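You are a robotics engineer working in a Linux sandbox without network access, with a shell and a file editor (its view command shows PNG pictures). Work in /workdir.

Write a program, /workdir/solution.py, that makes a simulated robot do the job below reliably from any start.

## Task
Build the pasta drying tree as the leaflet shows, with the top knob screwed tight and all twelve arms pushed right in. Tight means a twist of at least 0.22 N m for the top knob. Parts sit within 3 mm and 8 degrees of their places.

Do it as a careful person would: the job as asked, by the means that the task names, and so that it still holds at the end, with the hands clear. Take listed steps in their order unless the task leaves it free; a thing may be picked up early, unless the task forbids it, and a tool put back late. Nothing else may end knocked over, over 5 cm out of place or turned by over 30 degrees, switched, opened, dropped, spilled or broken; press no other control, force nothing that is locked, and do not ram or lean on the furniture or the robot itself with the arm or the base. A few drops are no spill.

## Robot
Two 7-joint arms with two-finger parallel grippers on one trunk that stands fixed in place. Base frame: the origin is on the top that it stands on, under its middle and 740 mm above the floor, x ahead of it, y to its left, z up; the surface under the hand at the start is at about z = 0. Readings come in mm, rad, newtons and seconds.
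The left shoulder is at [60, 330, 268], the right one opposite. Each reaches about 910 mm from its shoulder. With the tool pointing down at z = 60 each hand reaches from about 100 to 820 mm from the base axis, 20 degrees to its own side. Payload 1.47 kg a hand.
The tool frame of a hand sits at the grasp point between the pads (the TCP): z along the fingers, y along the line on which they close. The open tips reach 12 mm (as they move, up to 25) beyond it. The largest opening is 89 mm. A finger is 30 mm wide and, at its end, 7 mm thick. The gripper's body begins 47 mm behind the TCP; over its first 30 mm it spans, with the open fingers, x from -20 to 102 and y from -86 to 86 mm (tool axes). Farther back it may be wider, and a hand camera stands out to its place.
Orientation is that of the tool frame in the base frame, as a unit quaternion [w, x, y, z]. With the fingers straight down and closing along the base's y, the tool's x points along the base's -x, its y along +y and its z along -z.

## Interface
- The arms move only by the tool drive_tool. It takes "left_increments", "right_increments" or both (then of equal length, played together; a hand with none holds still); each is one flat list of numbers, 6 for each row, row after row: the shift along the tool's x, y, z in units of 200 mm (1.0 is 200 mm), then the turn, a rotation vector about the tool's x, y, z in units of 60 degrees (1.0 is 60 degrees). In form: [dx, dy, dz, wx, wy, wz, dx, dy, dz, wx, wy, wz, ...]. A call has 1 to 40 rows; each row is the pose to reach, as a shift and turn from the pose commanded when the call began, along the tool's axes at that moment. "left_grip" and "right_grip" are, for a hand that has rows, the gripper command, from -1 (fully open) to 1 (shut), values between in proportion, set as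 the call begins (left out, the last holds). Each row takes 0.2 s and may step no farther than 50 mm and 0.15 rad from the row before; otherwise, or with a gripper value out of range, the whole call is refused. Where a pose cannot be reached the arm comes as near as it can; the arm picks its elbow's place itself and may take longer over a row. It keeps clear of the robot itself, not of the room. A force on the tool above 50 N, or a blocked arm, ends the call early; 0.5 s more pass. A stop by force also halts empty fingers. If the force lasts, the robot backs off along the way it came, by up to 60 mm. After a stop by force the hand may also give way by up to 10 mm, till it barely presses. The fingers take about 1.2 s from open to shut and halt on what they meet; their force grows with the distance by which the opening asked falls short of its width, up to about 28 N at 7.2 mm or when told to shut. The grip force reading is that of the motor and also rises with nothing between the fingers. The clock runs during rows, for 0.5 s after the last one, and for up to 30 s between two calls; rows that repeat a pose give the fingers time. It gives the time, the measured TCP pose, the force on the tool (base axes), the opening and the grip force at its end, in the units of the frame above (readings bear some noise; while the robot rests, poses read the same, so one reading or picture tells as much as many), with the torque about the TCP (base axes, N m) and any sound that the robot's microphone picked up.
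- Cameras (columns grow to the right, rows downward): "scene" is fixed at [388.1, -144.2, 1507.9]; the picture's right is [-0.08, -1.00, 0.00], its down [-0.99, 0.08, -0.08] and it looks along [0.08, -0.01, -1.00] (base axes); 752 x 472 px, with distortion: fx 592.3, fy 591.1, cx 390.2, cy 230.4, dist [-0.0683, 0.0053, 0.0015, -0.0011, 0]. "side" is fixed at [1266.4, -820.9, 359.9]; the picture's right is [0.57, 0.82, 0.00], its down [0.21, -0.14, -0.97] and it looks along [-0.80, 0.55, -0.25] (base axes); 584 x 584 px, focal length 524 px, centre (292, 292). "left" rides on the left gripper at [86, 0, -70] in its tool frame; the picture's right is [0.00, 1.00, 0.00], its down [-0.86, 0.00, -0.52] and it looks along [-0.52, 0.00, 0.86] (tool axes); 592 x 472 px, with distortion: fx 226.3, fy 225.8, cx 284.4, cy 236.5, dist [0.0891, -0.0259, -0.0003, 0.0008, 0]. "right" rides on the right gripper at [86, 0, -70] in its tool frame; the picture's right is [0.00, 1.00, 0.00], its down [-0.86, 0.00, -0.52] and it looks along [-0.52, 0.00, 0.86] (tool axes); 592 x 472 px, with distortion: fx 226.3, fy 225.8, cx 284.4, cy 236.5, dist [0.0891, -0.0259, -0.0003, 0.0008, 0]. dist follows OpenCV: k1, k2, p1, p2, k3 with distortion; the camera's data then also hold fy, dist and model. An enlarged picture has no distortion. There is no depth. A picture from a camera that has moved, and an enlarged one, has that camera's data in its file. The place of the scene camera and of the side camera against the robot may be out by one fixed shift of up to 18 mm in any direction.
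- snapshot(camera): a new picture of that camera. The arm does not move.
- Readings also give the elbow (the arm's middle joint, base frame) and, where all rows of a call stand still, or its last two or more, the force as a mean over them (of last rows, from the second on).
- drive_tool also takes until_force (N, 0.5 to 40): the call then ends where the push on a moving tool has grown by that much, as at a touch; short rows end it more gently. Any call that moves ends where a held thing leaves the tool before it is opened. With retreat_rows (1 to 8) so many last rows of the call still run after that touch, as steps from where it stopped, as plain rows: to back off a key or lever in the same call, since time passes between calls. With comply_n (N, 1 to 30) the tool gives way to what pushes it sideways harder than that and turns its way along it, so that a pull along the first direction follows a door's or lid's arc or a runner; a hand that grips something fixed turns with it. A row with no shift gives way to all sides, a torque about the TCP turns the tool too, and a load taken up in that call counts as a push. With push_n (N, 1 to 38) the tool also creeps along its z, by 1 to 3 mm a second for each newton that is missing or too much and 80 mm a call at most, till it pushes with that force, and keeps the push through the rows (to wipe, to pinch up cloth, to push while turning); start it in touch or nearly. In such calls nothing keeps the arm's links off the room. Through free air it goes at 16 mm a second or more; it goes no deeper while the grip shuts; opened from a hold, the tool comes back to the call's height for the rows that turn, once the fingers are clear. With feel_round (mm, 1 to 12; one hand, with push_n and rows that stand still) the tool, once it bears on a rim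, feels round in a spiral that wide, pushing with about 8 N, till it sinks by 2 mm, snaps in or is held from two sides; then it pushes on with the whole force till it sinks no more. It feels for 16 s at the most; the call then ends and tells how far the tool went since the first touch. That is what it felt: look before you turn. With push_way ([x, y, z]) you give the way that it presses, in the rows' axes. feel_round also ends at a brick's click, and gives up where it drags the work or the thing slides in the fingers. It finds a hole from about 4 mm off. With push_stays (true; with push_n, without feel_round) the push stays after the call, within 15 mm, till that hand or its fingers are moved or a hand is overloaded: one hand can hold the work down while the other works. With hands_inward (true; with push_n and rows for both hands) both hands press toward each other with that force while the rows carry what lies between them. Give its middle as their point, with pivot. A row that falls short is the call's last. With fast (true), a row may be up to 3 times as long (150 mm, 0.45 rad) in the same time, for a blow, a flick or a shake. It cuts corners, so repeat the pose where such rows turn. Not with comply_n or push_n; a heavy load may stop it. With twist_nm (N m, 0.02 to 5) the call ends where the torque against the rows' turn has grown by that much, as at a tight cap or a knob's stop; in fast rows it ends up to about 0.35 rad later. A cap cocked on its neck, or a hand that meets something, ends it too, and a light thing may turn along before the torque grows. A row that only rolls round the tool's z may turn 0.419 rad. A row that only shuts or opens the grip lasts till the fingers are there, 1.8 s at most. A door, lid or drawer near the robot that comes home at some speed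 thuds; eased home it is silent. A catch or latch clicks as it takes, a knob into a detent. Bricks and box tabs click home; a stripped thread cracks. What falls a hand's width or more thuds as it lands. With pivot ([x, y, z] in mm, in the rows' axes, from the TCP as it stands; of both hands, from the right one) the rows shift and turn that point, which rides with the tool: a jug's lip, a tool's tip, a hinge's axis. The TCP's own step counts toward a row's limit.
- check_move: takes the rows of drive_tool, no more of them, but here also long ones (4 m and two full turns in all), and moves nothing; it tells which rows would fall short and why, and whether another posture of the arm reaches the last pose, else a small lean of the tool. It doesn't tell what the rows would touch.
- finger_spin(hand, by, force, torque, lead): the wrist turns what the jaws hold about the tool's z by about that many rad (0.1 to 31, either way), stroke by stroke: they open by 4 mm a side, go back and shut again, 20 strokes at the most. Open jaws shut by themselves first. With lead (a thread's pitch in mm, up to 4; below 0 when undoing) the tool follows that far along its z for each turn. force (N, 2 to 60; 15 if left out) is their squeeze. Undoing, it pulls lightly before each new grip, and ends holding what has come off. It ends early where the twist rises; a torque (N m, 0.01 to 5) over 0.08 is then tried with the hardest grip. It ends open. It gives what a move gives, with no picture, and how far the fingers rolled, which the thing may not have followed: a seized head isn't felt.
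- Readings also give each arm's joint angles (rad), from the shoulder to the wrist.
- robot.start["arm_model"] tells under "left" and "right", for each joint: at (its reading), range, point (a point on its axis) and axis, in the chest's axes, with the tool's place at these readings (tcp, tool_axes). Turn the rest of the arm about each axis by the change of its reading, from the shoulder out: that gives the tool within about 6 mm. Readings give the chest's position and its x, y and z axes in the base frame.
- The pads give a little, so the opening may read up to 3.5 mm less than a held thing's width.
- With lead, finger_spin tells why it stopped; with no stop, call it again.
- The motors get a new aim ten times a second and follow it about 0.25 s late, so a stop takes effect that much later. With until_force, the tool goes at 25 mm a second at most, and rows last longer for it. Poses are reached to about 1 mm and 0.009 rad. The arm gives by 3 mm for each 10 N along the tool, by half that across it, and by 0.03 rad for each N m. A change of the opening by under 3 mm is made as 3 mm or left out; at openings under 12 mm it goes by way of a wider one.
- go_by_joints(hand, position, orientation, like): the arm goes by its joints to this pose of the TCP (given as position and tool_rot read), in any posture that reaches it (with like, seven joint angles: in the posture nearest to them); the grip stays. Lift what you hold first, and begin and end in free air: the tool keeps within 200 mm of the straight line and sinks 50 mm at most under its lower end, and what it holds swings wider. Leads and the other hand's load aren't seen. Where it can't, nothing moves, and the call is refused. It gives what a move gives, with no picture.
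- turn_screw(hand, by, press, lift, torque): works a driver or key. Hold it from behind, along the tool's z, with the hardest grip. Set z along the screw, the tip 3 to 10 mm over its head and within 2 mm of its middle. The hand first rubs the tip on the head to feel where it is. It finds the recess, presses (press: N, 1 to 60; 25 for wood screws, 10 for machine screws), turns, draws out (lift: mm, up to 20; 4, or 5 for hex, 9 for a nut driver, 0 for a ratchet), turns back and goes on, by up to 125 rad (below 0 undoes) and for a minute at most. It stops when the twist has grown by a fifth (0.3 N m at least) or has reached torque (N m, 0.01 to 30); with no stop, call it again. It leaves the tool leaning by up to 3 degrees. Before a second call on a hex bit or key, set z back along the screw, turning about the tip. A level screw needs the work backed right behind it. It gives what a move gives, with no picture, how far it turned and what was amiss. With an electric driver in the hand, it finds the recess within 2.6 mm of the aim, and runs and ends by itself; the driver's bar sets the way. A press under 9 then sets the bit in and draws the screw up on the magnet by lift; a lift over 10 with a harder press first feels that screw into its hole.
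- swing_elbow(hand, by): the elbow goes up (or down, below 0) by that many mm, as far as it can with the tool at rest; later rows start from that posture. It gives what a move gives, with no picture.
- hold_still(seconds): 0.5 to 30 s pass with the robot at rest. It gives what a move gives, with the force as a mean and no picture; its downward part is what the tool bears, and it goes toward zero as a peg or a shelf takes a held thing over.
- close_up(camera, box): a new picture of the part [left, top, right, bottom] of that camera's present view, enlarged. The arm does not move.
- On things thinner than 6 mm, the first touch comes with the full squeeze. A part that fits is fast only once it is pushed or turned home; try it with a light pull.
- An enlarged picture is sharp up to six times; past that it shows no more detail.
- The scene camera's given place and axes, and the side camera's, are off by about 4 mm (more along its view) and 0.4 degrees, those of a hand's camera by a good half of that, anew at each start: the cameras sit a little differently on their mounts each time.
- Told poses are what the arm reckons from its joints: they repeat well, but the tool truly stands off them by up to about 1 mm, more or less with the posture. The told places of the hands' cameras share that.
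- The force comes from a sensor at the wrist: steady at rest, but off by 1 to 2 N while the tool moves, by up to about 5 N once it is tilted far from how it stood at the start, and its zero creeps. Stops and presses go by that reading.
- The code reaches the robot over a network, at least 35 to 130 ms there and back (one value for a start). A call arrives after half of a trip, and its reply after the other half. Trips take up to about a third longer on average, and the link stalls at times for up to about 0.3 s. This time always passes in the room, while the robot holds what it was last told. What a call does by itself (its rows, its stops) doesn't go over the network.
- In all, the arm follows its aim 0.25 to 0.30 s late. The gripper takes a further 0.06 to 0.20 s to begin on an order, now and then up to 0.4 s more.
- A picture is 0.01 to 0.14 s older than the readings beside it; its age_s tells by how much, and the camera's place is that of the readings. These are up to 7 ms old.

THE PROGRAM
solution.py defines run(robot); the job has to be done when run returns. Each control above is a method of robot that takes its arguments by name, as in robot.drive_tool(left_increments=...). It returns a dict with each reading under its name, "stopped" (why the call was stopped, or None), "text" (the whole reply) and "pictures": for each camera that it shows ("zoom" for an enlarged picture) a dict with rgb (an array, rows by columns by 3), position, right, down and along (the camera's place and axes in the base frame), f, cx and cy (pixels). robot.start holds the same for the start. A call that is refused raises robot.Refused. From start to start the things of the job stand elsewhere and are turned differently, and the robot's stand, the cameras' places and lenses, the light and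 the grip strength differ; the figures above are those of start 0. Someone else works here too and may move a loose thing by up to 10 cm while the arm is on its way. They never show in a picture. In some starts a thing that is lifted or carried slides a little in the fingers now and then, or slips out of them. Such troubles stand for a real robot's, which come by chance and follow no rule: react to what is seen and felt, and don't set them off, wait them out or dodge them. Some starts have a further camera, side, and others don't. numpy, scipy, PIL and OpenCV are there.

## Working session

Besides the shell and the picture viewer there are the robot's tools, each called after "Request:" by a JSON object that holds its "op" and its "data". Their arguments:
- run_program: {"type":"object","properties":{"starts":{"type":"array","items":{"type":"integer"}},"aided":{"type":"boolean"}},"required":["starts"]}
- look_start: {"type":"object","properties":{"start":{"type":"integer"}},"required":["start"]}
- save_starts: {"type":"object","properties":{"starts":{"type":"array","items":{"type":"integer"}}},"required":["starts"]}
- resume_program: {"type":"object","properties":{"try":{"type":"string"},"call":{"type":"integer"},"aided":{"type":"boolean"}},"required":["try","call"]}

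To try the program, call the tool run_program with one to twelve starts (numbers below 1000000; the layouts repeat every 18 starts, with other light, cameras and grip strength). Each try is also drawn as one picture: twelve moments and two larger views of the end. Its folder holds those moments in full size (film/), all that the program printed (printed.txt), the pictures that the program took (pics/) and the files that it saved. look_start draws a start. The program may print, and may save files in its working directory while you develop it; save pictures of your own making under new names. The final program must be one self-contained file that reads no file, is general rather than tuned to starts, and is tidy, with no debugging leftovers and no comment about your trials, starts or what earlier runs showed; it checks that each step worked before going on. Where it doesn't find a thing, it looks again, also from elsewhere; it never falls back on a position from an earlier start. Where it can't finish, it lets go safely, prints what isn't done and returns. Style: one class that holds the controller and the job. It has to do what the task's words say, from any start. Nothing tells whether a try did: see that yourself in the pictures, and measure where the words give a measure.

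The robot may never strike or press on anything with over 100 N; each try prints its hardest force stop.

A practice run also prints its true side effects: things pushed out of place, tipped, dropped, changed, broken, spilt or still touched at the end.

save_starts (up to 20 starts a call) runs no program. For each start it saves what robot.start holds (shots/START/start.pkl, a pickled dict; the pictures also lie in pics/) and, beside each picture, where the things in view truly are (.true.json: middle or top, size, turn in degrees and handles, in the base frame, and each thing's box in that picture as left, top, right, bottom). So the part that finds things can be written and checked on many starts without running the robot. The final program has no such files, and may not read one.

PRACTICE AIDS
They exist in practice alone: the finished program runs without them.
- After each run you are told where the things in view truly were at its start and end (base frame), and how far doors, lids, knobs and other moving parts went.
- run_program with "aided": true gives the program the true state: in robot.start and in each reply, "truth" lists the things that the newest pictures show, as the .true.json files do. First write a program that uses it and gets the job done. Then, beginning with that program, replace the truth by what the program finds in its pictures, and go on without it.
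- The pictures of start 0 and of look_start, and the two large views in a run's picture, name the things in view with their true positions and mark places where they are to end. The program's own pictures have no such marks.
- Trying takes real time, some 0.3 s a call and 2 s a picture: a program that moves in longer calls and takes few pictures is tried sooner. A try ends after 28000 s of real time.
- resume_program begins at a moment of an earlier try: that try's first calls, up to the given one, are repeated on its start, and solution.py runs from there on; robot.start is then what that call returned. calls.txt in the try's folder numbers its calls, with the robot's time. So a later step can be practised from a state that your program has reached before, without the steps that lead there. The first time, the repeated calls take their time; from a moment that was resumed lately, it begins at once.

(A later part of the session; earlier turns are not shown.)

```bash
cd /workdir; ls; ls dev tmp runs; cat solution.py; cat dev/lib.py
```

```text
dev
pics
runs
shots
solution.py
start0
tmp
dev:
__pycache__
kin.py
lib.py
parts.py
vis.py

runs:
002_start12
003_start12
004_start12
005_start12
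006_start12
007_start12
008_start12
009_start12
010_start12

tmp:
a.png
b.png
f00.png
f01.png
f02.png
f03.png
f04.png
f05.png
f06.png
f07.png
f08.png
f09.png
f10.png
f11.png
f12.png
f13.png
f14.png
f15.png
m.py
meas.py
mont.py
o0.png
o1.png
o2.png
o3.png
o4.png
o5.png
p.sh
scenes0.png
scenes1.png
scenes2.png
show.py
state.pkl
t.py
import sys; sys.path.insert(0,'/workdir/dev')
from lib import *
def tr(b,*names):
    b.snap('scene'); r=b.call('hold_still',seconds=.5)
    print([(t['name'],t['centre'],t['yaw'],t['tilt']) for t in r.get('truth',[]) if any(n in t['name'] for n in names) and (t['centre'][2]>30 or 'foot' in t['name'])])
def run(robot):
    b=Bot(robot); h='right'
    F=flat([352.7,-302.5],-96)
    a=np.radians(115); z=-np.array([np.cos(a),np.sin(a),0]); x=np.array([0,0,-1.]); L=pose(put(F,[0,0,165]),np.c_[x,np.cross(z,x),z])@pose([0,0,-3])
    b.go('right',[560,-400,350],down(-45)); b.gt('left',pose([0,0,120])@L@pose([0,0,-120])); b.mv('left',L@pose([0,0,-120])); b.grip('left',60); b.mv('left',L@pose([0,0,-30]))
    F,_=b.see('left',TREE,F,[2,2,.5,1e-5,1e-5,.02],[0,0,170],70); L[:3,3]=put(F,[0,0,165])-3*z
    b.mv('left',L,step=10); b.grip('left',0,3)
    Tp=lying([682,-448,22],134,150); G=rodgrip(92,15,30)
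    b.gt(h,pose([0,0,330])@Tp@G); b.grip(h,24);b.mv(h,pose([0,0,30])@Tp@G)
    Tp,_=b.see(h,ARM,Tp,[2,1,2,.01,.02,.001],[0,0,40],55)
    b.mv(h,Tp@G,step=10); b.grip(h,0,3); b.shift(h,[0,0,220])
    Tp,_=b.see(h,ARM,b.T(h)@inv(G),[1,2,2,.03,.01,.001],[0,0,30],55); H=inv(b.T(h))@Tp
    a=np.radians(150)
    b.gt(h,F@side(a,223,150)@inv(H)); b.mv(h,F@side(a,223,50)@inv(H))
    Tp,p=b.see(h,ARM,b.T(h)@H,[1,1,1,.01,.01,.001],[0,0,-10],55); H=inv(b.T(h))@Tp
    F,_=b.see(h,TREE,F,[2,2,.5,1e-5,1e-5,.02],p=p)
    b.mv(h,F@side(a,223,32)@inv(H),step=10); u=(F@side(a,0))[:3,2]
    for i in range(20):
        r=b.shift(h,-2*u,hold=1); print('    L',r['left_position'],r['left_force'],'axial',round(np.array(r[h+'_force'])@u,1),'tip',put(inv(F),(b.T(h)@H)[:3,3]),np.linalg.norm(put(inv(F),(b.T(h)@H)[:3,3])[:2]).round(1))
        if i%5==4: b.zoom('side',put(F,[0,0,170]),190)
    tr(b,'arm','post','foot','hub')
    b.shift(h,u*10); b.grip(h,40); b.mv(h,b.T(h)@pose([0,0,-60]))
    b.zoom('side',put(F,[0,0,170]),190)
    tr(b,'arm','post','foot','hub')
import numpy as np, cv2, pickle, time
from kin import *
from scipy.spatial.transform import Rotation as Rot
def q2R(q): return Rot.from_quat([q[1],q[2],q[3],q[0]]).as_matrix()
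def R2q(R):
    x,y,z,w=Rot.from_matrix(R).as_quat(); return [w,x,y,z]
def rv(v): return Rot.from_rotvec(v).as_matrix()
def unit(v): v=np.asarray(v,float); return v/np.linalg.norm(v)
def down(xdeg,tilt=0):
    """tool down, tool x pointing to heading xdeg; tilt leans z toward +x (deg)"""
    a=np.radians(xdeg); x=np.array([np.cos(a),np.sin(a),0]); z=np.array([0,0,-1.]); 
    return np.c_[x,np.cross(z,x),z]@rv([0,np.radians(tilt),0])
def proj(p,P):
    P=np.atleast_2d(P)-p['position']
    x=P@p['right']/(P@p['along']); y=P@p['down']/(P@p['along'])
    if 'dist' in p:
        k1,k2,p1,p2,k3=p['dist']; r=x*x+y*y; s=1+k1*r+k2*r*r+k3*r**3
        x,y=x*s+2*p1*x*y+p2*(r+2*x*x), y*s+p1*(r+2*y*y)+2*p2*x*y
    return np.c_[p['cx']+p['f']*x,p['cy']+p.get('fy',p['f'])*y]
class Bot:
    def __init__(s,robot):
        s.r=robot; s.last=robot.start; s.cmd={h:s.pose(h) for h in('left','right')}
        s.pics=pickle.load(open('/workdir/shots/12/start.pkl','rb'))['pictures']; s.pics.update(robot.start.get('pictures') or {}); s.n=0
    def pose(s,h): return np.array(s.last[h+'_position']),q2R(s.last[h+'_tool_rot'])
    def call(s,name,**k):
        t=time.time(); r=getattr(s.r,name)(**k); s.n+=1
        if 'left_position' in r: s.last=r
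        s.pics.update(r.get('pictures') or {})
        s.dt=time.time()-t
        return r
    def rows(s,h,poses,step=40,ang=0.13):
        p0,R0=s.cmd[h]; out=[]; pp,Rp=p0,R0
        for p,R in poses:
            p=np.asarray(p,float); w=Rot.from_matrix(Rp.T@R).as_rotvec()
            n=max(1,int(np.ceil(max(np.linalg.norm(p-pp)/step,np.linalg.norm(w)/ang))))
            for i in range(1,n+1): out.append((pp+(p-pp)*i/n,Rp@rv(w*i/n)))
            pp,Rp=p,R
        return out
    def flat(s,h,rows):
        p0,R0=s.cmd[h]
        return [float(v) for p,R in rows for v in np.r_[R0.T@(p-p0)/200,Rot.from_matrix(R0.T@R).as_rotvec()/(np.pi/3)]]
    def move(s,h,p,R=None,grip=None,step=40,ang=0.13,hold=0,verbose=True,**k):
        R=s.cmd[h][1] if R is None else R
        rows=s.rows(h,[(p,R)],step,ang); rows+= [rows[-1]]*hold
        while rows:
            part,rows=rows[:40],rows[40:]
            kw={h+'_increments':s.flat(h,part)}
            if grip is not None: kw[h+'_grip']=grip
            r=s.call('drive_tool',**kw,**k)
            s.cmd[h]=part[-1]
            if r['stopped'] or k or 'out of reach' in r['text']: 
                s.cmd[h]=s.pose(h)
                if r['stopped']: break
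        if verbose: s.show(h,r,p)
        return r
    def show(s,h,r,p=None):
        print(s.n,f"{s.dt:.1f}s t={r['t']}",h,r[h+'_position'],'aim',None if p is None else np.round(p,1),'F',r[h+'_force'],'T',r[h+'_torque'],'op',r[h+'_opening'],r[h+'_grasp_force'],'q',r[h+'_joint angles'],r['stopped'],[l for l in r['text'].split('\n') if not l.startswith(('left_','right_','chest','t:','left joints','right joints'))],flush=True)
    def joints(s,h,p,R,like=None):
        k={} if like is None else {'like':[float(v) for v in like]}
        r=s.call('go_by_joints',hand=h,position=[float(v) for v in p],orientation=[float(v) for v in R2q(R)],**k)
        s.cmd[h]=s.pose(h); s.show(h,r,p); return r
    def snap(s,c): return s.call('snapshot',camera=c)['pictures'][c]
    def cam(s,c):
        p=dict(s.pics[c])
        if c in('left','right'):
            t,R=s.pose(c); a=np.radians(31.2)
            p.update(position=t+R@[86,0,-70],right=R@[0,1,0],down=R@[-np.cos(a),0,-np.sin(a)],along=R@[-np.sin(a),0,np.cos(a)])
        return p
    def zoom(s,c,P,r):
        p=s.cam(c); u=proj(p,P)[0]; d=(np.asarray(P)-p['position'])@p['along']; h=r*p['f']/d
        H,W=p['rgb'].shape[:2]; w=h*W/H
        box=[max(0,u[0]-w),max(0,u[1]-h),min(W,u[0]+w),min(H,u[1]+h)]
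        r=s.call('close_up',camera=c,box=[float(b) for b in box]); print(s.n,f'{s.dt:.1f}s zoom',c,np.round(box),r['text'])
        return r['pictures']['zoom']
    def go(s,h,p,R):
        q0=np.array(s.last[h+'_joint angles']); q=best(h,p,R,q0); print('   want',None if q is None else q.round(3).tolist())
        n=int(np.ceil(np.abs(q-q0).max()/1.0)); P=frames(h,q0+np.linspace(0,1,12)[:,None]*(q-q0))[0][:,7]; print('   path z',P[:,2].round())
        for i in range(1,n):
            qi=q0+(q-q0)*i/n; s.joints(h,*fk(h,qi),qi)
        return s.joints(h,p,R,q)
    def look(s,h,P,xdeg,tilt,dist,r,off=-0.25):
        R=down(xdeg,tilt); P=np.array(P,float)
        ray=R@unit([off,0,1]); p=P-dist*ray-R@[86,0,-70]
        s.go(h,p,R); return s.zoom(h,P,r)
    def T(s,h): return pose(*s.pose(h))
    def mv(s,h,T,**k): return s.move(h,T[:3,3],T[:3,:3],**k)
    def gt(s,h,T): return s.go(h,T[:3,3],T[:3,:3])
    def grip(s,h,w,hold=0): 
        return s.move(h,s.cmd[h][0],grip=1. if w<=0 else 1-w/44.6,hold=hold)
    def shift(s,h,d,**k): return s.move(h,s.cmd[h][0]+np.array(d,float),**k)
    def see(s,h,body,T,sig,P=None,r=40,search=True,p=None,name=None):
        p=p or view(s.zoom(h,T[:3,3] if P is None else put(T,P),r))
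        x,q=fit(lambda x:[(body,inv(p['T'])@T@nudge(x),p)],sig,search=search,dbg=[])
        cv2.imwrite(f'fit{s.n:03d}.png',p['dbg']); print('   fit',np.round(x[:3],2),np.round(np.degrees(x[3:]),2),round(q,2))
        return T@nudge(x),p
from parts import *
np.set_printoptions(precision=2,suppress=True,linewidth=200)
```

```bash
cd /workdir; cat dev/kin.py; cat dev/vis.py; cat dev/parts.py; cat tmp/p.sh tmp/show.py tmp/mont.py
```

```text
import numpy as np
SIGN={'left':np.array([-1,1,-1,1,-1,1,-1.]),'right':np.ones(7)}
SH={'left':np.array([60,330,268.]),'right':np.array([60,-330,268.])}
LO=np.array([-3.054,-2.024,-3.054,-0.052,-3.054,-1.658,-3.054]); HI=np.array([3.054,2.059,3.054,3.159,3.054,3.106,3.054])
OFF=np.array([[0,0,0],[0,0,0],[0,0,0],[52.5,0,293],[-77.5,0,342.5],[0,0,0],[-76,0,97],[0,0,149.9]])
def rz(a):
    a=np.asarray(a,float); R=np.zeros(a.shape+(3,3)); c,s=np.cos(a),np.sin(a)
    R[...,0,0]=R[...,1,1]=c; R[...,1,0]=s; R[...,0,1]=-s; R[...,2,2]=1; return R
def ry(a):
    a=np.asarray(a,float); R=np.zeros(a.shape+(3,3)); c,s=np.cos(a),np.sin(a)
    R[...,0,0]=R[...,2,2]=c; R[...,0,2]=s; R[...,2,0]=-s; R[...,1,1]=1; return R
def frames(h,q):
    q=np.atleast_2d(q)*SIGN[h]; n=len(q); P=np.zeros((n,8,3)); Rs=np.zeros((n,8,3,3))
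    p=np.tile(SH[h],(n,1)); R=np.tile(np.eye(3),(n,1,1))
    for j in range(8):
        p=p+R@OFF[j]; R=R@((ry if j%2 else rz)(q[:,j]) if j<7 else rz(np.pi)); P[:,j]=p; Rs[:,j]=R
    return P,Rs
def fk(h,q):
    P,R=frames(h,q); return P[0,7],R[0,7]
def ik(h,p,R,n=240):
    q7=np.linspace(LO[6],HI[6],n); R6=R@rz(np.pi-q7)
    w=p-149.9*R[:,2]-R6@OFF[6]-SH[h]; d=np.linalg.norm(w,axis=1)
    l1,l2=np.hypot(52.5,293),np.hypot(77.5,342.5); c=(d*d-l1*l1-l2*l2)/(2*l1*l2)
    k=np.abs(c)<1; q7,R6,w,d,c=q7[k],R6[k],w[k],d[k],c[k]
    q4=np.arccos(c)+np.arctan2(52.5,293)+np.arctan2(77.5,342.5); R4=ry(q4)
    u0=(OFF[3]+R4@OFF[4])/d[:,None]; y0=np.tile([0,1.,0],(len(d),1)); v0=np.cross(y0,u0)
    u=w/d[:,None]; a6=R6[:,:,1]; au=(a6*u).sum(1); e=a6-au[:,None]*u; en=np.linalg.norm(e,axis=1)+1e-12; e/=en[:,None]
    z=R4[:,:,2]; cs=-(z*u0).sum(1)*au/((z*v0).sum(1)*en); k=np.abs(cs)<1; out=[]
    for s in (1,-1):
        v=cs[k,None]*e[k]+s*np.sqrt(1-cs[k,None]**2)*np.cross(u[k],e[k])
        R3=np.stack([u[k],v,np.cross(u[k],v)],2)@np.stack([u0[k],v0[k],y0[k]],1)
        M=(R3@R4[k]).transpose(0,2,1)@R6[k]; q5=np.arctan2(-M[:,0,1],M[:,1,1]); q6=np.arctan2(-M[:,2,0],M[:,2,2])
        q6=np.where(q6<-2.4,q6+2*np.pi,q6)
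        for t in (1,-1):
            out.append(np.c_[np.arctan2(t*R3[:,1,2],t*R3[:,0,2]),t*np.arccos(np.clip(R3[:,2,2],-1,1)),np.arctan2(t*R3[:,2,1],-t*R3[:,2,0]),q4[k],q5,q6,q7[k]])
    Q=np.vstack(out); return Q[((Q>LO)&(Q<HI)).all(1)]*SIGN[h]
# link, x,y,z, r
BALLS=np.array([
 (0,0,0,-220,62),(0,0,0,-150,56),(0,0,0,-75,56),(0,0,0,0,62),
 (1,0,80,0,64),(1,0,75,70,60),(1,0,35,130,60),(2,0,0,190,55),(2,25,0,245,58),
 (3,0,0,0,60),(3,0,-80,0,60),(3,-40,-75,60,56),(3,-72,-35,115,56),(3,-77,0,170,48),
 (4,0,-25,-120,46),(4,0,-65,-65,42),(4,0,-65,0,48),(5,0,0,0,54),(5,-40,0,0,52),(5,-76,0,0,52),(5,-76,0,50,48),
 (7,0,0,-150,48),(7,0,0,-110,48),(7,86,0,-75,24),(7,55,0,-95,22)],float)
def balls(h,q):
    P,R=frames(h,q); j=BALLS[:,0].astype(int)
    return P[:,j]+np.einsum('nkij,kj->nki',R[:,j],BALLS[:,1:4]*[1,SIGN[h][0],1]),BALLS[:,4]
def best(h,p,R,q0=None,w=0.15):
    Q=ik(h,np.asarray(p,float),R)
    if not len(Q): return None
    P,_=frames(h,Q); C,r=balls(h,Q)
    c=-P[:,3,2]/100+(np.maximum(0,0.5-np.minimum(Q-LO,HI-Q))**2).sum(1)*20+np.maximum(0,40-(C[:,4:,2]-r[4:]).min(1))*0.2
    if q0 is not None: c+=w*((Q-q0)**2).sum(1)
    return Q[np.argmin(c)]
import numpy as np, cv2, json
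from scipy.ndimage import gaussian_filter1d
from scipy.spatial.transform import Rotation as Rot
def unit(v): v=np.asarray(v,float); return v/np.linalg.norm(v,axis=-1,keepdims=True)
def pose(p=(0,0,0),R=None):
    T=np.eye(4); T[:3,3]=p
    if R is not None: T[:3,:3]=R
    return T
def turn(v): return pose(R=Rot.from_rotvec(v).as_matrix())
def nudge(x): return pose(x[:3],Rot.from_rotvec(x[3:6]).as_matrix())
def inv(T): return pose(-T[:3,:3].T@T[:3,3],T[:3,:3].T)
def put(T,P): return np.asarray(P,float)@T[:3,:3].T+T[:3,3]
def load(f):
    p=json.load(open(f[:-4]+'.json')); p={k:(np.array(v) if isinstance(v,list) else v) for k,v in p.items()}
    p['rgb']=cv2.imread(f)[...,::-1].copy(); return view(p)
def view(p):
    p=dict(p); u,_,v=np.linalg.svd(np.c_[p['right'],p['down'],p['along']]); p['T']=pose(p['position'],u@v)
    p['log']=np.log(cv2.GaussianBlur(p['rgb'].astype(np.float32),(0,0),0.7)+25); return p
def pix(p,C):
    z=np.maximum(C[...,2],1.); x=C[...,0]/z; y=C[...,1]/z
    if 'dist' in p:
        k1,k2,p1,p2,k3=p['dist']; r=np.minimum(x*x+y*y,3); s=1+k1*r+k2*r*r+k3*r**3
        x,y=x*s+2*p1*x*y+p2*(r+2*x*x), y*s+p1*(r+2*y*y)+2*p2*x*y
    return np.stack([p['cx']+p['f']*x,p['cy']+p.get('fy',p['f'])*y],-1)
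def ring(r,sides,n=48,phase=0):
    if sides:
        a=np.arange(7)*np.pi/3+phase; V=np.c_[np.cos(a),np.sin(a),0*a]*r/np.cos(np.pi/6); s=np.linspace(.2,.8,n//6)
        D=np.diff(V,axis=0); return (V[:6,None]+D[:,None]*s[:,None]).reshape(-1,3),np.repeat(unit(D),len(s),0)
    a=(np.arange(n)+.5)*2*np.pi/n; return np.c_[np.cos(a),np.sin(a),0*a]*r,np.c_[-np.sin(a),np.cos(a),0*a]
def outline(body,eye):
    """solids: z0,z1,r,fillet,sides ; holes: pose,r,sides. returns points, tangents"""
    P,D=[],[]; Z=np.array([0,0,1.])
    for z0,z1,r,f,sides in body['solids']:
        rho=np.hypot(*eye[:2]); az=np.arctan2(eye[1],eye[0]); zs=np.linspace(z0+f+.5,z1-f-.5,int(np.clip((z1-z0)/3,6,40)))
        if sides:
            a=np.arange(6)*np.pi/3; front=rho*np.cos(az-a-np.pi/6)>r; A=a[front!=np.roll(front,1)]; R=r/np.cos(np.pi/6)
        else: A=az+np.array([1,-1])*np.arccos(r/rho) if rho>r else []; R=r
        for a in A: P.append(np.c_[0*zs+R*np.cos(a),0*zs+R*np.sin(a),zs]); D.append(np.tile(Z,(len(zs),1)))
        for z,s in ((z0+f,-1),(z1-f,1)):
            p,t=ring(r-f,sides,48 if r<25 else 96); p[:,2]=z; out=np.cross(t,Z); n=unit(np.cross(t,eye-p)); n*=np.sign((n*(out+s*Z)).sum(1))[:,None]
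            k=((n*out).sum(1)>-1e-3)&(n[:,2]*s>-1e-3); P.append((p+f*n)[k]); D.append(t[k])
    for T,r,sides in body.get('holes',()):
        p,t=ring(r,sides,36); p=put(T,p)
        if unit(eye-T[:3,3])@T[:3,2]>0.25: P.append(p); D.append(t@T[:3,:3].T)
    P,D=np.vstack(P),np.vstack(D); k=np.ones(len(P),bool); V=eye-P
    for z0,z1,r,f,sides in body['solids']:
        e=.3+.4*f; vz=np.where(np.abs(V[:,2])<1e-6,1e-6,V[:,2]); t=np.sort([(z0+e-P[:,2])/vz,(z1-e-P[:,2])/vz],0)
        t0,t1=np.maximum(t[0],0),np.minimum(t[1],1); s=np.clip(-(P[:,:2]*V[:,:2]).sum(1)/(V[:,:2]**2).sum(1),t0,t1)
        k&=~((t0<t1)&(np.linalg.norm(P[:,:2]+s[:,None]*V[:,:2],axis=1)<r-e))
    return P[k],D[k]
def fit(scene,sigma,search=True,rounds=4,dbg=None):
    """scene(x)-> list of (body, camera-from-body, picture[, keep(C)])"""
    sigma=np.array(sigma,float); n=len(sigma); x=np.zeros(n); rng=np.random.default_rng(0)
    for it in range(rounds+2*search):
        terms=scene(x*sigma); moved=[scene((x+1e-3*e)*sigma) for e in np.eye(n)]; Js,Gs,info=[],[],[]
        wide=search and it<2
        for i,(body,T,p,*keep) in enumerate(terms):
            P,D=outline(body,inv(T)[:3,3]); C=put(T,P); u=pix(p,C); H,W=p['log'].shape[:2]
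            k=(C[:,2]>20)&(u>4).all(1)&(u<[W-5,H-5]).all(1)
            if keep: k&=keep[0](C)
            P,D,u=P[k],D[k],u[k]; t=unit(pix(p,put(T,P+.1*D))-u); N=t[:,::-1]*[1,-1]
            Js.append(np.stack([((pix(p,put(m[i][1],P))-u)*N).sum(1)*1e3 for m in moved],1)); info.append((p,u,t,N,P))
        J=np.vstack(Js); m=len(J)
        if m<8: return x*sigma,0.
        L=int(np.clip(2.5*np.linalg.norm(J,axis=1).max()*(1 if it==0 else .4),10,120)) if wide else 8
        s=np.arange(-L,L+1.)
        for p,u,t,N,P in info:
            if not len(u): continue
            g=0
            for a in (-2,0,2):
                M=((u+a*t)[:,None]+N[:,None]*s[:,None]).astype(np.float32); g=g+cv2.remap(p['log'],M,None,cv2.INTER_LINEAR,borderMode=cv2.BORDER_REPLICATE)/3
            Gs.append(np.linalg.norm(gaussian_filter1d(g,1.,axis=1,order=1,mode='nearest'),axis=2))
        G=np.vstack(Gs); E=G/(G+.05); ar=np.arange(m)
        if wide:
            mu=np.zeros(n); sd=1. if it==0 else .4; C=np.eye(n)*sd*sd
            for blur in (L/16,L/32,1,.7):
                B=gaussian_filter1d(E,max(blur,.7),axis=1); X=np.vstack([mu,rng.multivariate_normal(mu,C,1500)])
                sc=B[ar,np.clip(np.rint(X@J.T)+L,0,2*L).astype(int)].mean(1)-.002*((X+x)**2).sum(1)
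                o=np.argsort(-sc)[:25]; mu=X[o[0]]; C=np.cov(X[o].T).reshape(n,n)*1.5+np.eye(n)*1e-6
            x=x+mu; continue
        w=3 if it<rounds+2*search-2 else 2
        j=np.argmax((G*np.exp(-.5*(s/w)**2))[:,1:-1],1)+1
        for _ in range(2): j=np.clip(j+(G[ar,j+1]>G[ar,j])-(G[ar,j-1]>G[ar,j]).astype(int),1,2*L-1)
        a,b,c=G[ar,j-1],G[ar,j],G[ar,j+1]; d=s[j]+np.clip(.5*(a-c)/np.minimum(a-2*b+c,-1e-9),-.5,.5); q=E[ar,j]*(b>=np.maximum(a,c)); dx=np.zeros(n)
        for _ in range(4):
            r=d-J@dx; wt=q/(1+(r/(.5*w))**2)**2; A=(J.T*wt)@J+np.eye(n)*2; dx=np.linalg.solve(A,(J.T*wt)@d-2*x)
        x=x+dx
    r=d-J@dx; good=(np.abs(r)<1.5)&(q>.2)
    if dbg is not None:
        o=0
        for p,u,t,N,P in info:
            im=p.setdefault('dbg',p['rgb'][...,::-1].copy()); k=slice(o,o+len(u)); o+=len(u); dbg.append((P,r[k],q[k],u,N))
            for uu,g in zip(u,good[k]): cv2.circle(im,(int(round(uu[0])),int(round(uu[1]))),1,(0,255,0) if g else (255,0,255),-1)
    return x*sigma,good.mean()
from vis import *
def up(z,ph=0): return pose([0,0,z])@turn([0,0,ph])
FOOT=dict(solids=[(0,18,85,1,0),(18,44,18.8,1,0)],holes=[(up(44),8.4,6),(pose([62,0,46]),5.6,0)])
HUB=dict(solids=[(0,28,28.6,1,0)],holes=[(up(28),7.1,6)])
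SPACER=dict(solids=[(0,20,15.8,.7,0)],holes=[(up(20),8.4,0)])
KNOB=dict(solids=[(0,13,12.7,.5,0),(13,30,17.6,5,0)])
POST=dict(solids=[(0,25,7.8,1.5,6),(25,190.5,14,.7,0),(190.5,265,7,1.2,6),(265,275,3.8,1,0)])
WAND=dict(solids=[(0,149,5,1,0),(149,180,8,2,0)])
ARM=dict(solids=[(0,150,6,1,0)])
def lying(c,az,L): 
    a=np.radians(az); u=np.array([np.cos(a),np.sin(a),0]); y=np.array([0,0,1.]); return pose(np.array(c)-u*L/2,np.c_[np.cross(y,u),y,u])
def flat(c,yaw): return pose([c[0],c[1],c[2] if len(c)>2 else 0])@turn([0,0,np.radians(yaw)])
def rodgrip(s,lift,phi):
    f=np.radians(phi); z=np.array([0,-np.cos(f),-np.sin(f)]); x=np.array([0,np.sin(f),-np.cos(f)]); return pose([0,lift,s],np.c_[x,np.cross(z,x),z])
def yawof(T): return np.degrees(np.arctan2(T[1,0],T[0,0]))
def side(a,z,r=28.3):
    u=np.array([np.cos(a),np.sin(a),0]); y=np.array([0,0,1.]); return pose(u*r+y*z,np.c_[np.cross(y,u),y,u])
def tree(r=6.2):
    return dict(solids=[(44,209,14,.7,0),(209,237,28.7,1,0),(237,257,15.8,.7,0),(257,285,28.7,1,0),(285,298,12.7,.5,0),(298,315,17.6,4,0)],
     holes=[(side(np.radians(30+60*k),223),r,0) for k in range(6)]+[(side(np.radians(60*k),271),r,0) for k in range(6)])
TREE=tree()
def armgrip(s,lift,phi): return rodgrip(s,lift,phi)
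#!/bin/bash
# p.sh run from to : compact print
d=$(ls -d /workdir/runs/* | tail -1); [ -n "$1" ] && d=$(ls -d /workdir/runs/$1*)
grep -v -e ' zoom ' -e '^   want' $d/printed.txt | sed -e 's/ q \[[^]]*\]//' -e 's/ None \[\]//' -e 's/^\([0-9]*\) [0-9.]*s /\1 /' | cut -c1-${W:-330} | sed -n "${2:-1},${3:-500}p"
import glob,json,os,sys
d=sorted(glob.glob('/workdir/runs/*'))[-1]
side=[f for f in sorted(glob.glob(d+'/pics/*zoom.png')) if json.load(open(f[:-4]+'.json'))['position'][0]>900]
os.system(f"python3 /workdir/tmp/mont.py /workdir/tmp/a.png 4 {sys.argv[1]} {' '.join(sorted(glob.glob(d+'/fit*.png')))} {' '.join(side)}")
#!/usr/bin/env python3
"""mont.py out cols [scale] files..."""
import sys, cv2, numpy as np, os
out=sys.argv[1]; cols=int(sys.argv[2]); sc=float(sys.argv[3]); fs=sys.argv[4:]
ims=[cv2.imread(f) for f in fs]
ims=[cv2.resize(i,None,fx=sc,fy=sc,interpolation=cv2.INTER_AREA if sc<1 else cv2.INTER_CUBIC) for i in ims]
H=max(i.shape[0] for i in ims); W=max(i.shape[1] for i in ims)
rows=(len(ims)+cols-1)//cols
o=np.zeros((H*rows,W*cols,3),np.uint8)
for k,im in enumerate(ims):
    cv2.putText(im,os.path.basename(fs[k])[:-4],(4,14),0,0.45,(0,255,255),1)
    o[k//cols*H:k//cols*H+im.shape[0],k%cols*W:k%cols*W+im.shape[1]]=im
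cv2.imwrite(out,o)
```

```bash
cd /workdir; python3 tmp/show.py 0.6; W=260 tmp/p.sh 010 | tail -60; ls runs/010_start12 runs/010_start12/pics
```

```text
11 t=375.7 right [670.0, -435.4, 366.9] aim [ 670.2 -435.8  367. ] F [-0.2, -0.3, -0.7] T [0.0, -0.07, 0.04] op 51.9 0.0
12 t=376.9 right [669.9, -435.5, 367.0] aim [ 670.  -435.4  366.9] F [-0.6, -0.3, -0.5] T [0.0, -0.09, 0.06] op 24.0 0.1
13 t=379.1 right [672.1, -436.0, 67.4] aim [ 670.2 -435.8   67. ] F [-0.6, -0.3, -0.7] T [-0.01, -0.1, 0.05] op 24.0 0.1
   fit [-0.42  0.38  0.5 ] [-0.15  0.51  0.  ] 0.84
15 t=380.4 right [671.3, -435.9, 37.7] aim [ 669.6 -435.7   37.6] F [-0.2, -0.2, -0.3] T [0.0, -0.03, 0.03] op 24.0 0.1
16 t=382.2 right [671.3, -435.8, 37.5] aim [ 669.6 -435.7   37.6] F [-0.4, 0.3, -0.2] T [-0.02, -0.08, 0.03] op 12.0 28.1
17 t=384.0 right [670.1, -436.5, 257.8] aim [ 669.6 -435.7  257.6] F [-0.3, -0.3, -0.7] T [-0.02, -0.07, 0.04] op 12.0 27.8
   fit [0.69 1.06 1.94] [-1.17 -0.09  0.  ] 0.82
   path z [258. 245. 234. 225. 217. 212. 210. 210. 213. 218. 225. 235.]
19 t=385.8 right [618.0, -287.8, 211.0] aim [ 617.5 -288.5  210.9] F [-0.3, -0.7, 0.0] T [0.11, -0.04, 0.01] op 12.0 27.4
20 t=387.4 right [491.6, -105.0, 235.0] aim [ 491.2 -105.2  234.9] F [-0.3, -1.1, -0.4] T [0.13, -0.03, -0.02] op 12.0 28.2
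21 t=389.4 right [433.4, -186.0, 235.7] aim [ 433.  -186.4  234.9] F [-0.7, -1.1, -0.5] T [0.11, -0.08, 0.0] op 12.0 27.7
   fit [-0.16  0.35 -1.09] [-0.04  0.15  0.  ] 0.88
   fit [4.43 0.39 0.31] [0.  0.  0.5] 0.49
23 t=391.0 right [422.2, -203.4, 235.2] aim [ 422.3 -204.   234.8] F [-0.3, -0.7, -0.8] T [0.03, 0.01, 0.0] op 12.0 27.5
24 t=392.8 right [420.2, -205.4, 234.9] aim [ 421.1 -205.7  234.8] F [-0.5, -0.6, -0.4] T [0.05, -0.06, 0.02] op 12.0 28.0
    L [349.4, -296.9, 164.4] [-0.2, -0.2, 0.8] axial -0.8 tip [-26.22  13.8  223.79] 29.6
25 t=393.8 right [419.0, -206.4, 235.4] aim [ 420.  -207.3  234.8] F [1.2, 1.1, 0.2] T [0.04, -0.05, 0.04] op 12.0 27.9
    L [348.8, -297.3, 164.4] [-1.3, -1.7, 1.2] axial 1.6 tip [-25.04  12.83 224.26] 28.1
26 t=394.8 right [418.4, -208.6, 235.3] aim [ 418.8 -208.9  234.8] F [0.3, -1.3, 0.4] T [0.01, -0.01, 0.07] op 12.0 27.5
    L [349.5, -296.6, 164.2] [-1.1, -0.1, 0.8] axial -0.9 tip [-22.71  12.5  224.44] 25.9
27 t=395.8 right [417.4, -210.1, 235.4] aim [ 417.7 -210.6  234.8] F [0.7, -0.8, 0.3] T [0.06, -0.05, 0.08] op 12.0 28.2
    L [349.2, -296.9, 164.3] [-1.2, -0.3, 0.8] axial -0.3 tip [-21.22  11.56 224.26] 24.2
28 t=396.8 right [416.6, -210.8, 236.0] aim [ 416.5 -212.2  234.8] F [2.1, 0.9, 0.2] T [0.09, -0.06, 0.06] op 12.0 27.9
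    L [348.7, -297.3, 164.2] [-2.3, -1.6, 1.0] axial 1.9 tip [-20.41  10.92 224.79] 23.1
30 t=397.9 right [415.8, -211.8, 236.2] aim [ 415.4 -213.8  234.8] F [3.8, 3.3, 1.4] T [0.03, 0.03, 0.11] op 12.0 27.8
    L [348.2, -297.7, 164.4] [-2.7, -2.9, 1.4] axial 4.9 tip [-19.38  10.22 224.63] 21.9
31 t=398.9 right [415.1, -212.5, 236.5] aim [ 414.2 -215.5  234.8] F [4.5, 4.5, 1.1] T [0.04, -0.06, 0.11] op 12.0 27.9
    L [347.8, -298.1, 164.5] [-3.4, -3.7, 1.4] axial 6.3 tip [-18.74   9.44 224.71] 21.0
32 t=399.9 right [414.4, -213.1, 237.1] aim [ 413.1 -217.1  234.8] F [5.3, 5.9, 0.3] T [0.11, -0.16, 0.13] op 12.0 27.8
    L [347.3, -298.8, 164.2] [-3.5, -4.7, 1.2] axial 7.9 tip [-18.01   9.01 224.98] 20.1
33 t=400.9 right [413.5, -213.8, 237.2] aim [ 411.9 -218.7  234.8] F [6.9, 7.6, 1.3] T [0.08, -0.14, 0.16] op 12.0 28.0
    L [346.9, -299.2, 164.2] [-4.0, -5.6, 1.1] axial 10.2 tip [-17.23   8.17 225.08] 19.1
34 t=401.9 right [413.2, -214.6, 237.6] aim [ 410.7 -220.4  234.8] F [7.5, 9.5, 0.8] T [0.16, -0.1, 0.07] op 12.0 27.7
    L [346.6, -299.7, 164.7] [-4.2, -7.0, 1.1] axial 12.1 tip [-16.38   8.07 225.22] 18.3
36 t=403.0 right [412.2, -215.5, 238.0] aim [ 409.6 -222.   234.8] F [9.2, 10.9, -0.1] T [0.22, -0.11, 0.06] op 12.0 27.8
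    L [346.2, -300.1, 164.6] [-4.2, -8.5, 0.9] axial 14.2 tip [-15.41   7.29 225.  ] 17.0
37 t=404.0 right [411.5, -216.4, 238.5] aim [ 408.4 -223.6  234.8] F [10.1, 11.9, -0.5] T [0.31, -0.23, 0.12] op 12.0 28.6
    L [345.5, -300.9, 164.7] [-5.0, -10.1, 0.8] axial 15.5 tip [-14.41   6.76 225.43] 15.9
38 t=405.0 right [410.6, -216.9, 238.3] aim [ 407.3 -225.3  234.8] F [11.1, 12.7, 0.4] T [0.25, -0.19, 0.14] op 12.0 28.2
    L [345.1, -301.3, 164.8] [-5.1, -11.0, 0.9] axial 16.8 tip [-13.71   6.11 225.25] 15.0
39 t=406.0 right [410.0, -218.4, 238.7] aim [ 406.1 -226.9  234.8] F [11.5, 15.0, 0.9] T [0.28, -0.19, 0.06] op 12.0 27.8
    L [344.6, -302.0, 165.0] [-5.7, -13.0, 0.8] axial 18.9 tip [-12.26   5.57 225.37] 13.5
40 t=407.0 right [409.4, -219.1, 239.0] aim [ 405.  -228.6  234.8] F [11.6, 16.5, 0.3] T [0.27, -0.23, 0.05] op 12.0 27.4
    L [343.8, -302.5, 165.3] [-5.9, -14.3, 0.9] axial 20.2 tip [-11.51   5.07 225.51] 12.6
42 t=408.0 right [408.3, -220.1, 239.8] aim [ 403.8 -230.2  234.8] F [13.1, 16.8, 0.1] T [0.39, -0.23, 0.04] op 12.0 28.3
    L [343.1, -303.2, 165.5] [-7.0, -15.3, 1.2] axial 21.3 tip [-10.46   4.1  225.92] 11.2
43 t=409.0 right [407.8, -220.7, 239.8] aim [ 402.7 -231.8  234.8] F [13.7, 17.8, 0.6] T [0.35, -0.28, 0.08] op 12.0 27.8
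    L [342.6, -303.4, 165.7] [-7.6, -16.1, 1.3] axial 22.4 tip [ -9.75   3.83 225.74] 10.5
44 t=410.0 right [406.7, -221.9, 240.6] aim [ 401.5 -233.5  234.8] F [14.1, 19.2, 0.5] T [0.43, -0.32, 0.03] op 12.0 28.1
    L [341.8, -304.3, 165.9] [-8.0, -18.0, 1.4] axial 23.8 tip [ -8.51   2.82 226.34] 9.0
45 t=411.0 right [406.0, -222.6, 240.9] aim [ 400.4 -235.1  234.8] F [14.7, 20.8, 2.4] T [0.4, -0.33, 0.04] op 12.0 27.8
    L [341.3, -304.7, 166.0] [-8.6, -18.9, 1.3] axial 25.5 tip [ -7.75   2.18 226.64] 8.0
46 t=412.0 right [405.1, -223.7, 241.4] aim [ 399.2 -236.7  234.8] F [15.6, 21.6, 2.8] T [0.38, -0.26, 0.01] op 12.0 28.0
    L [341.0, -305.0, 165.9] [-8.6, -20.0, 1.4] axial 26.6 tip [ -6.57   1.38 227.14] 6.7
[('marble foot', [350.0, -305.0, 24.0], -66.0, 1), ('beech post', [344.0, -311.0, 159.0], -127.0, 4), ('cherry hub', [341.0, -314.0, 225.0], -127.0, 4), ('drying arm', [397.0, -236.0, 226.0], 55.0, 8), ('walnut hub', [338.0, -316.0, 273.0], -8.0, 4)]
50 t=414.1 right [407.9, -220.5, 238.2] aim [ 405.  -228.6  234.8] F [10.4, 12.6, -0.1] T [0.31, -0.18, 0.08] op 12.0 27.5
51 t=415.5 right [404.0, -227.9, 235.4] aim [ 405.  -228.6  234.8] F [-0.3, -0.6, -0.3] T [0.05, -0.02, 0.0] op 39.6 0.0
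52 t=416.5 right [422.7, -202.4, 288.0] aim [ 422.4 -202.6  286.6] F [-0.3, -0.6, 0.0] T [0.06, -0.04, 0.0] op 39.6 0.1
[('marble foot', [350.0, -304.0, 22.0], -66.0, 0), ('beech post', [352.0, -304.0, 157.0], -126.0, 1), ('cherry hub', [352.0, -304.0, 223.0], -126.0, 1), ('drying arm', [407.0, -225.0, 218.0], 56.0, 9), ('walnut hub', [352.0, -303.0, 271.0], -7.0, 1)]
runs/010_start12:
calls.txt
film
film.png
fit008.png
fit014.png
fit018.png
fit022.png
pics
printed.txt
solution.py

runs/010_start12/pics:
222_zoom.json
222_zoom.png
229_zoom.json
229_zoom.png
233_zoom.json
233_zoom.png
237_zoom.json
237_zoom.png
244_zoom.json
244_zoom.png
251_zoom.json
251_zoom.png
257_zoom.json
257_zoom.png
263_zoom.json
263_zoom.png
264_scene.json
264_scene.png
269_zoom.json
269_zoom.png
270_scene.json
270_scene.png
```

View /workdir/tmp/a.png

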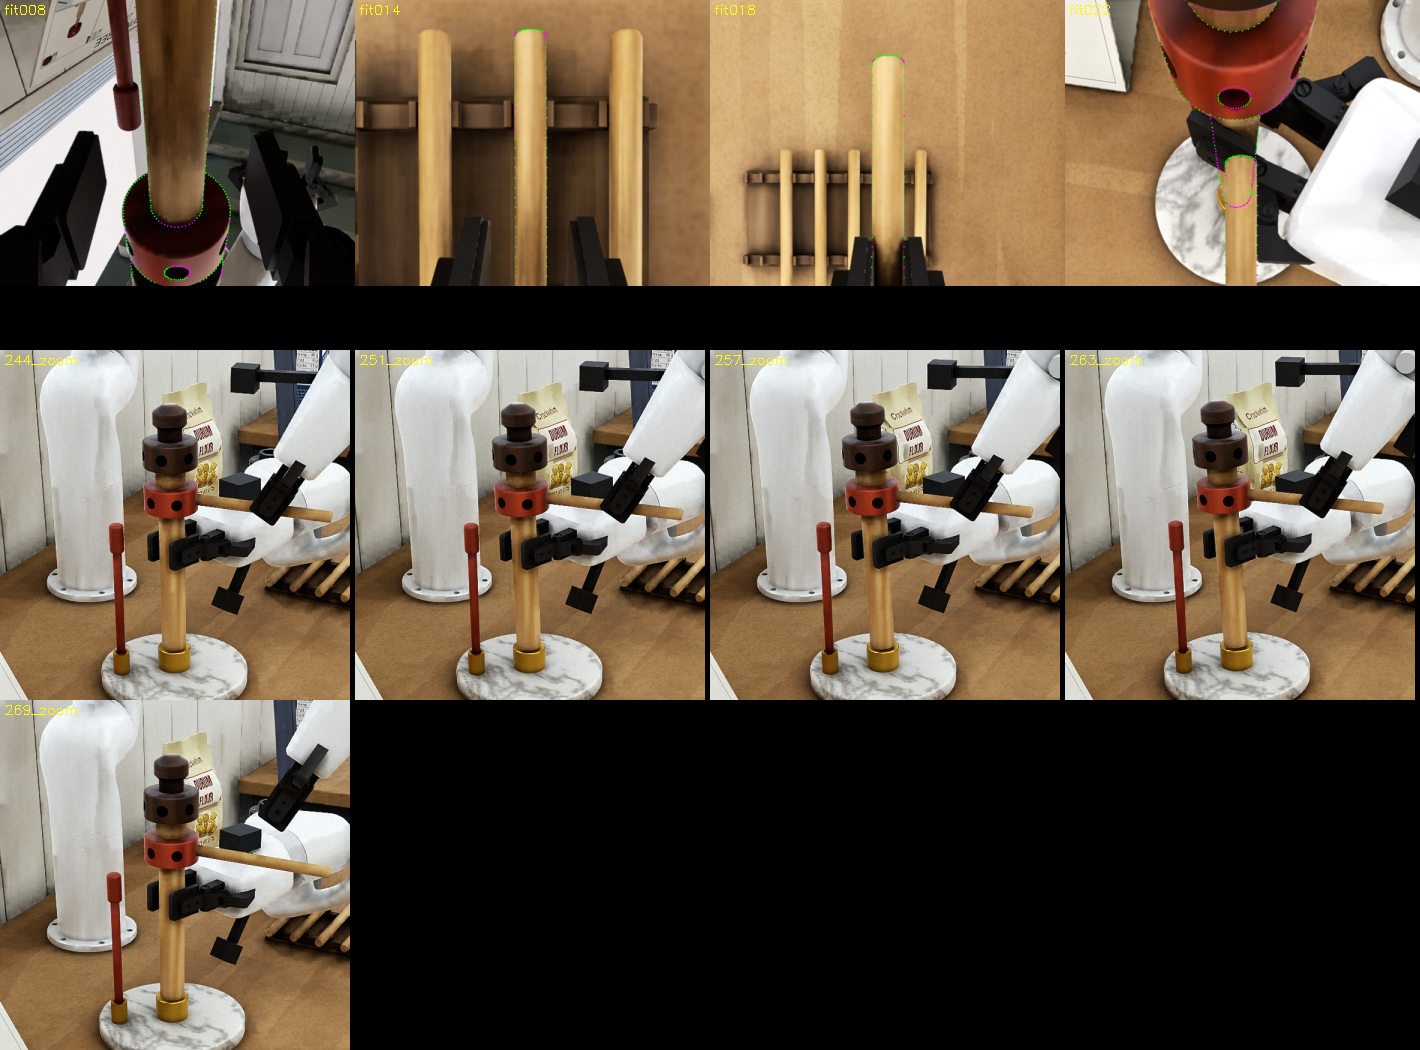

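```bash
cd /workdir; ls runs/002_start12/pics runs/003_start12/pics pics start0 start0/pics; python3 tmp/mont.py tmp/a.png 4 0.6 runs/002_start12/pics/*zoom.png
```

```text
pics:

runs/002_start12/pics:
000_left.json
000_left.png
000_right.json
000_right.png
000_scene.json
000_scene.png
000_side.json
000_side.png
001_zoom.json
001_zoom.png
002_zoom.json
002_zoom.png
003_zoom.json
003_zoom.png
004_zoom.json
004_zoom.png
005_zoom.json
005_zoom.png

runs/003_start12/pics:
000_left.json
000_left.png
000_right.json
000_right.png
000_scene.json
000_scene.png
000_side.json
000_side.png
004_zoom.json
004_zoom.png
005_zoom.json
005_zoom.png
010_zoom.json
010_zoom.png
015_zoom.json
015_zoom.png
020_zoom.json
020_zoom.png
025_zoom.json
025_zoom.png
031_zoom.json
031_zoom.png
036_zoom.json
036_zoom.png
041_zoom.json
041_zoom.png
045_zoom.json
045_zoom.png
050_zoom.json
050_zoom.png

start0:
pics

start0/pics:
000_left.json
000_left.png
000_right.json
000_right.png
000_scene.json
000_scene.png
000_side.json
000_side.png
```

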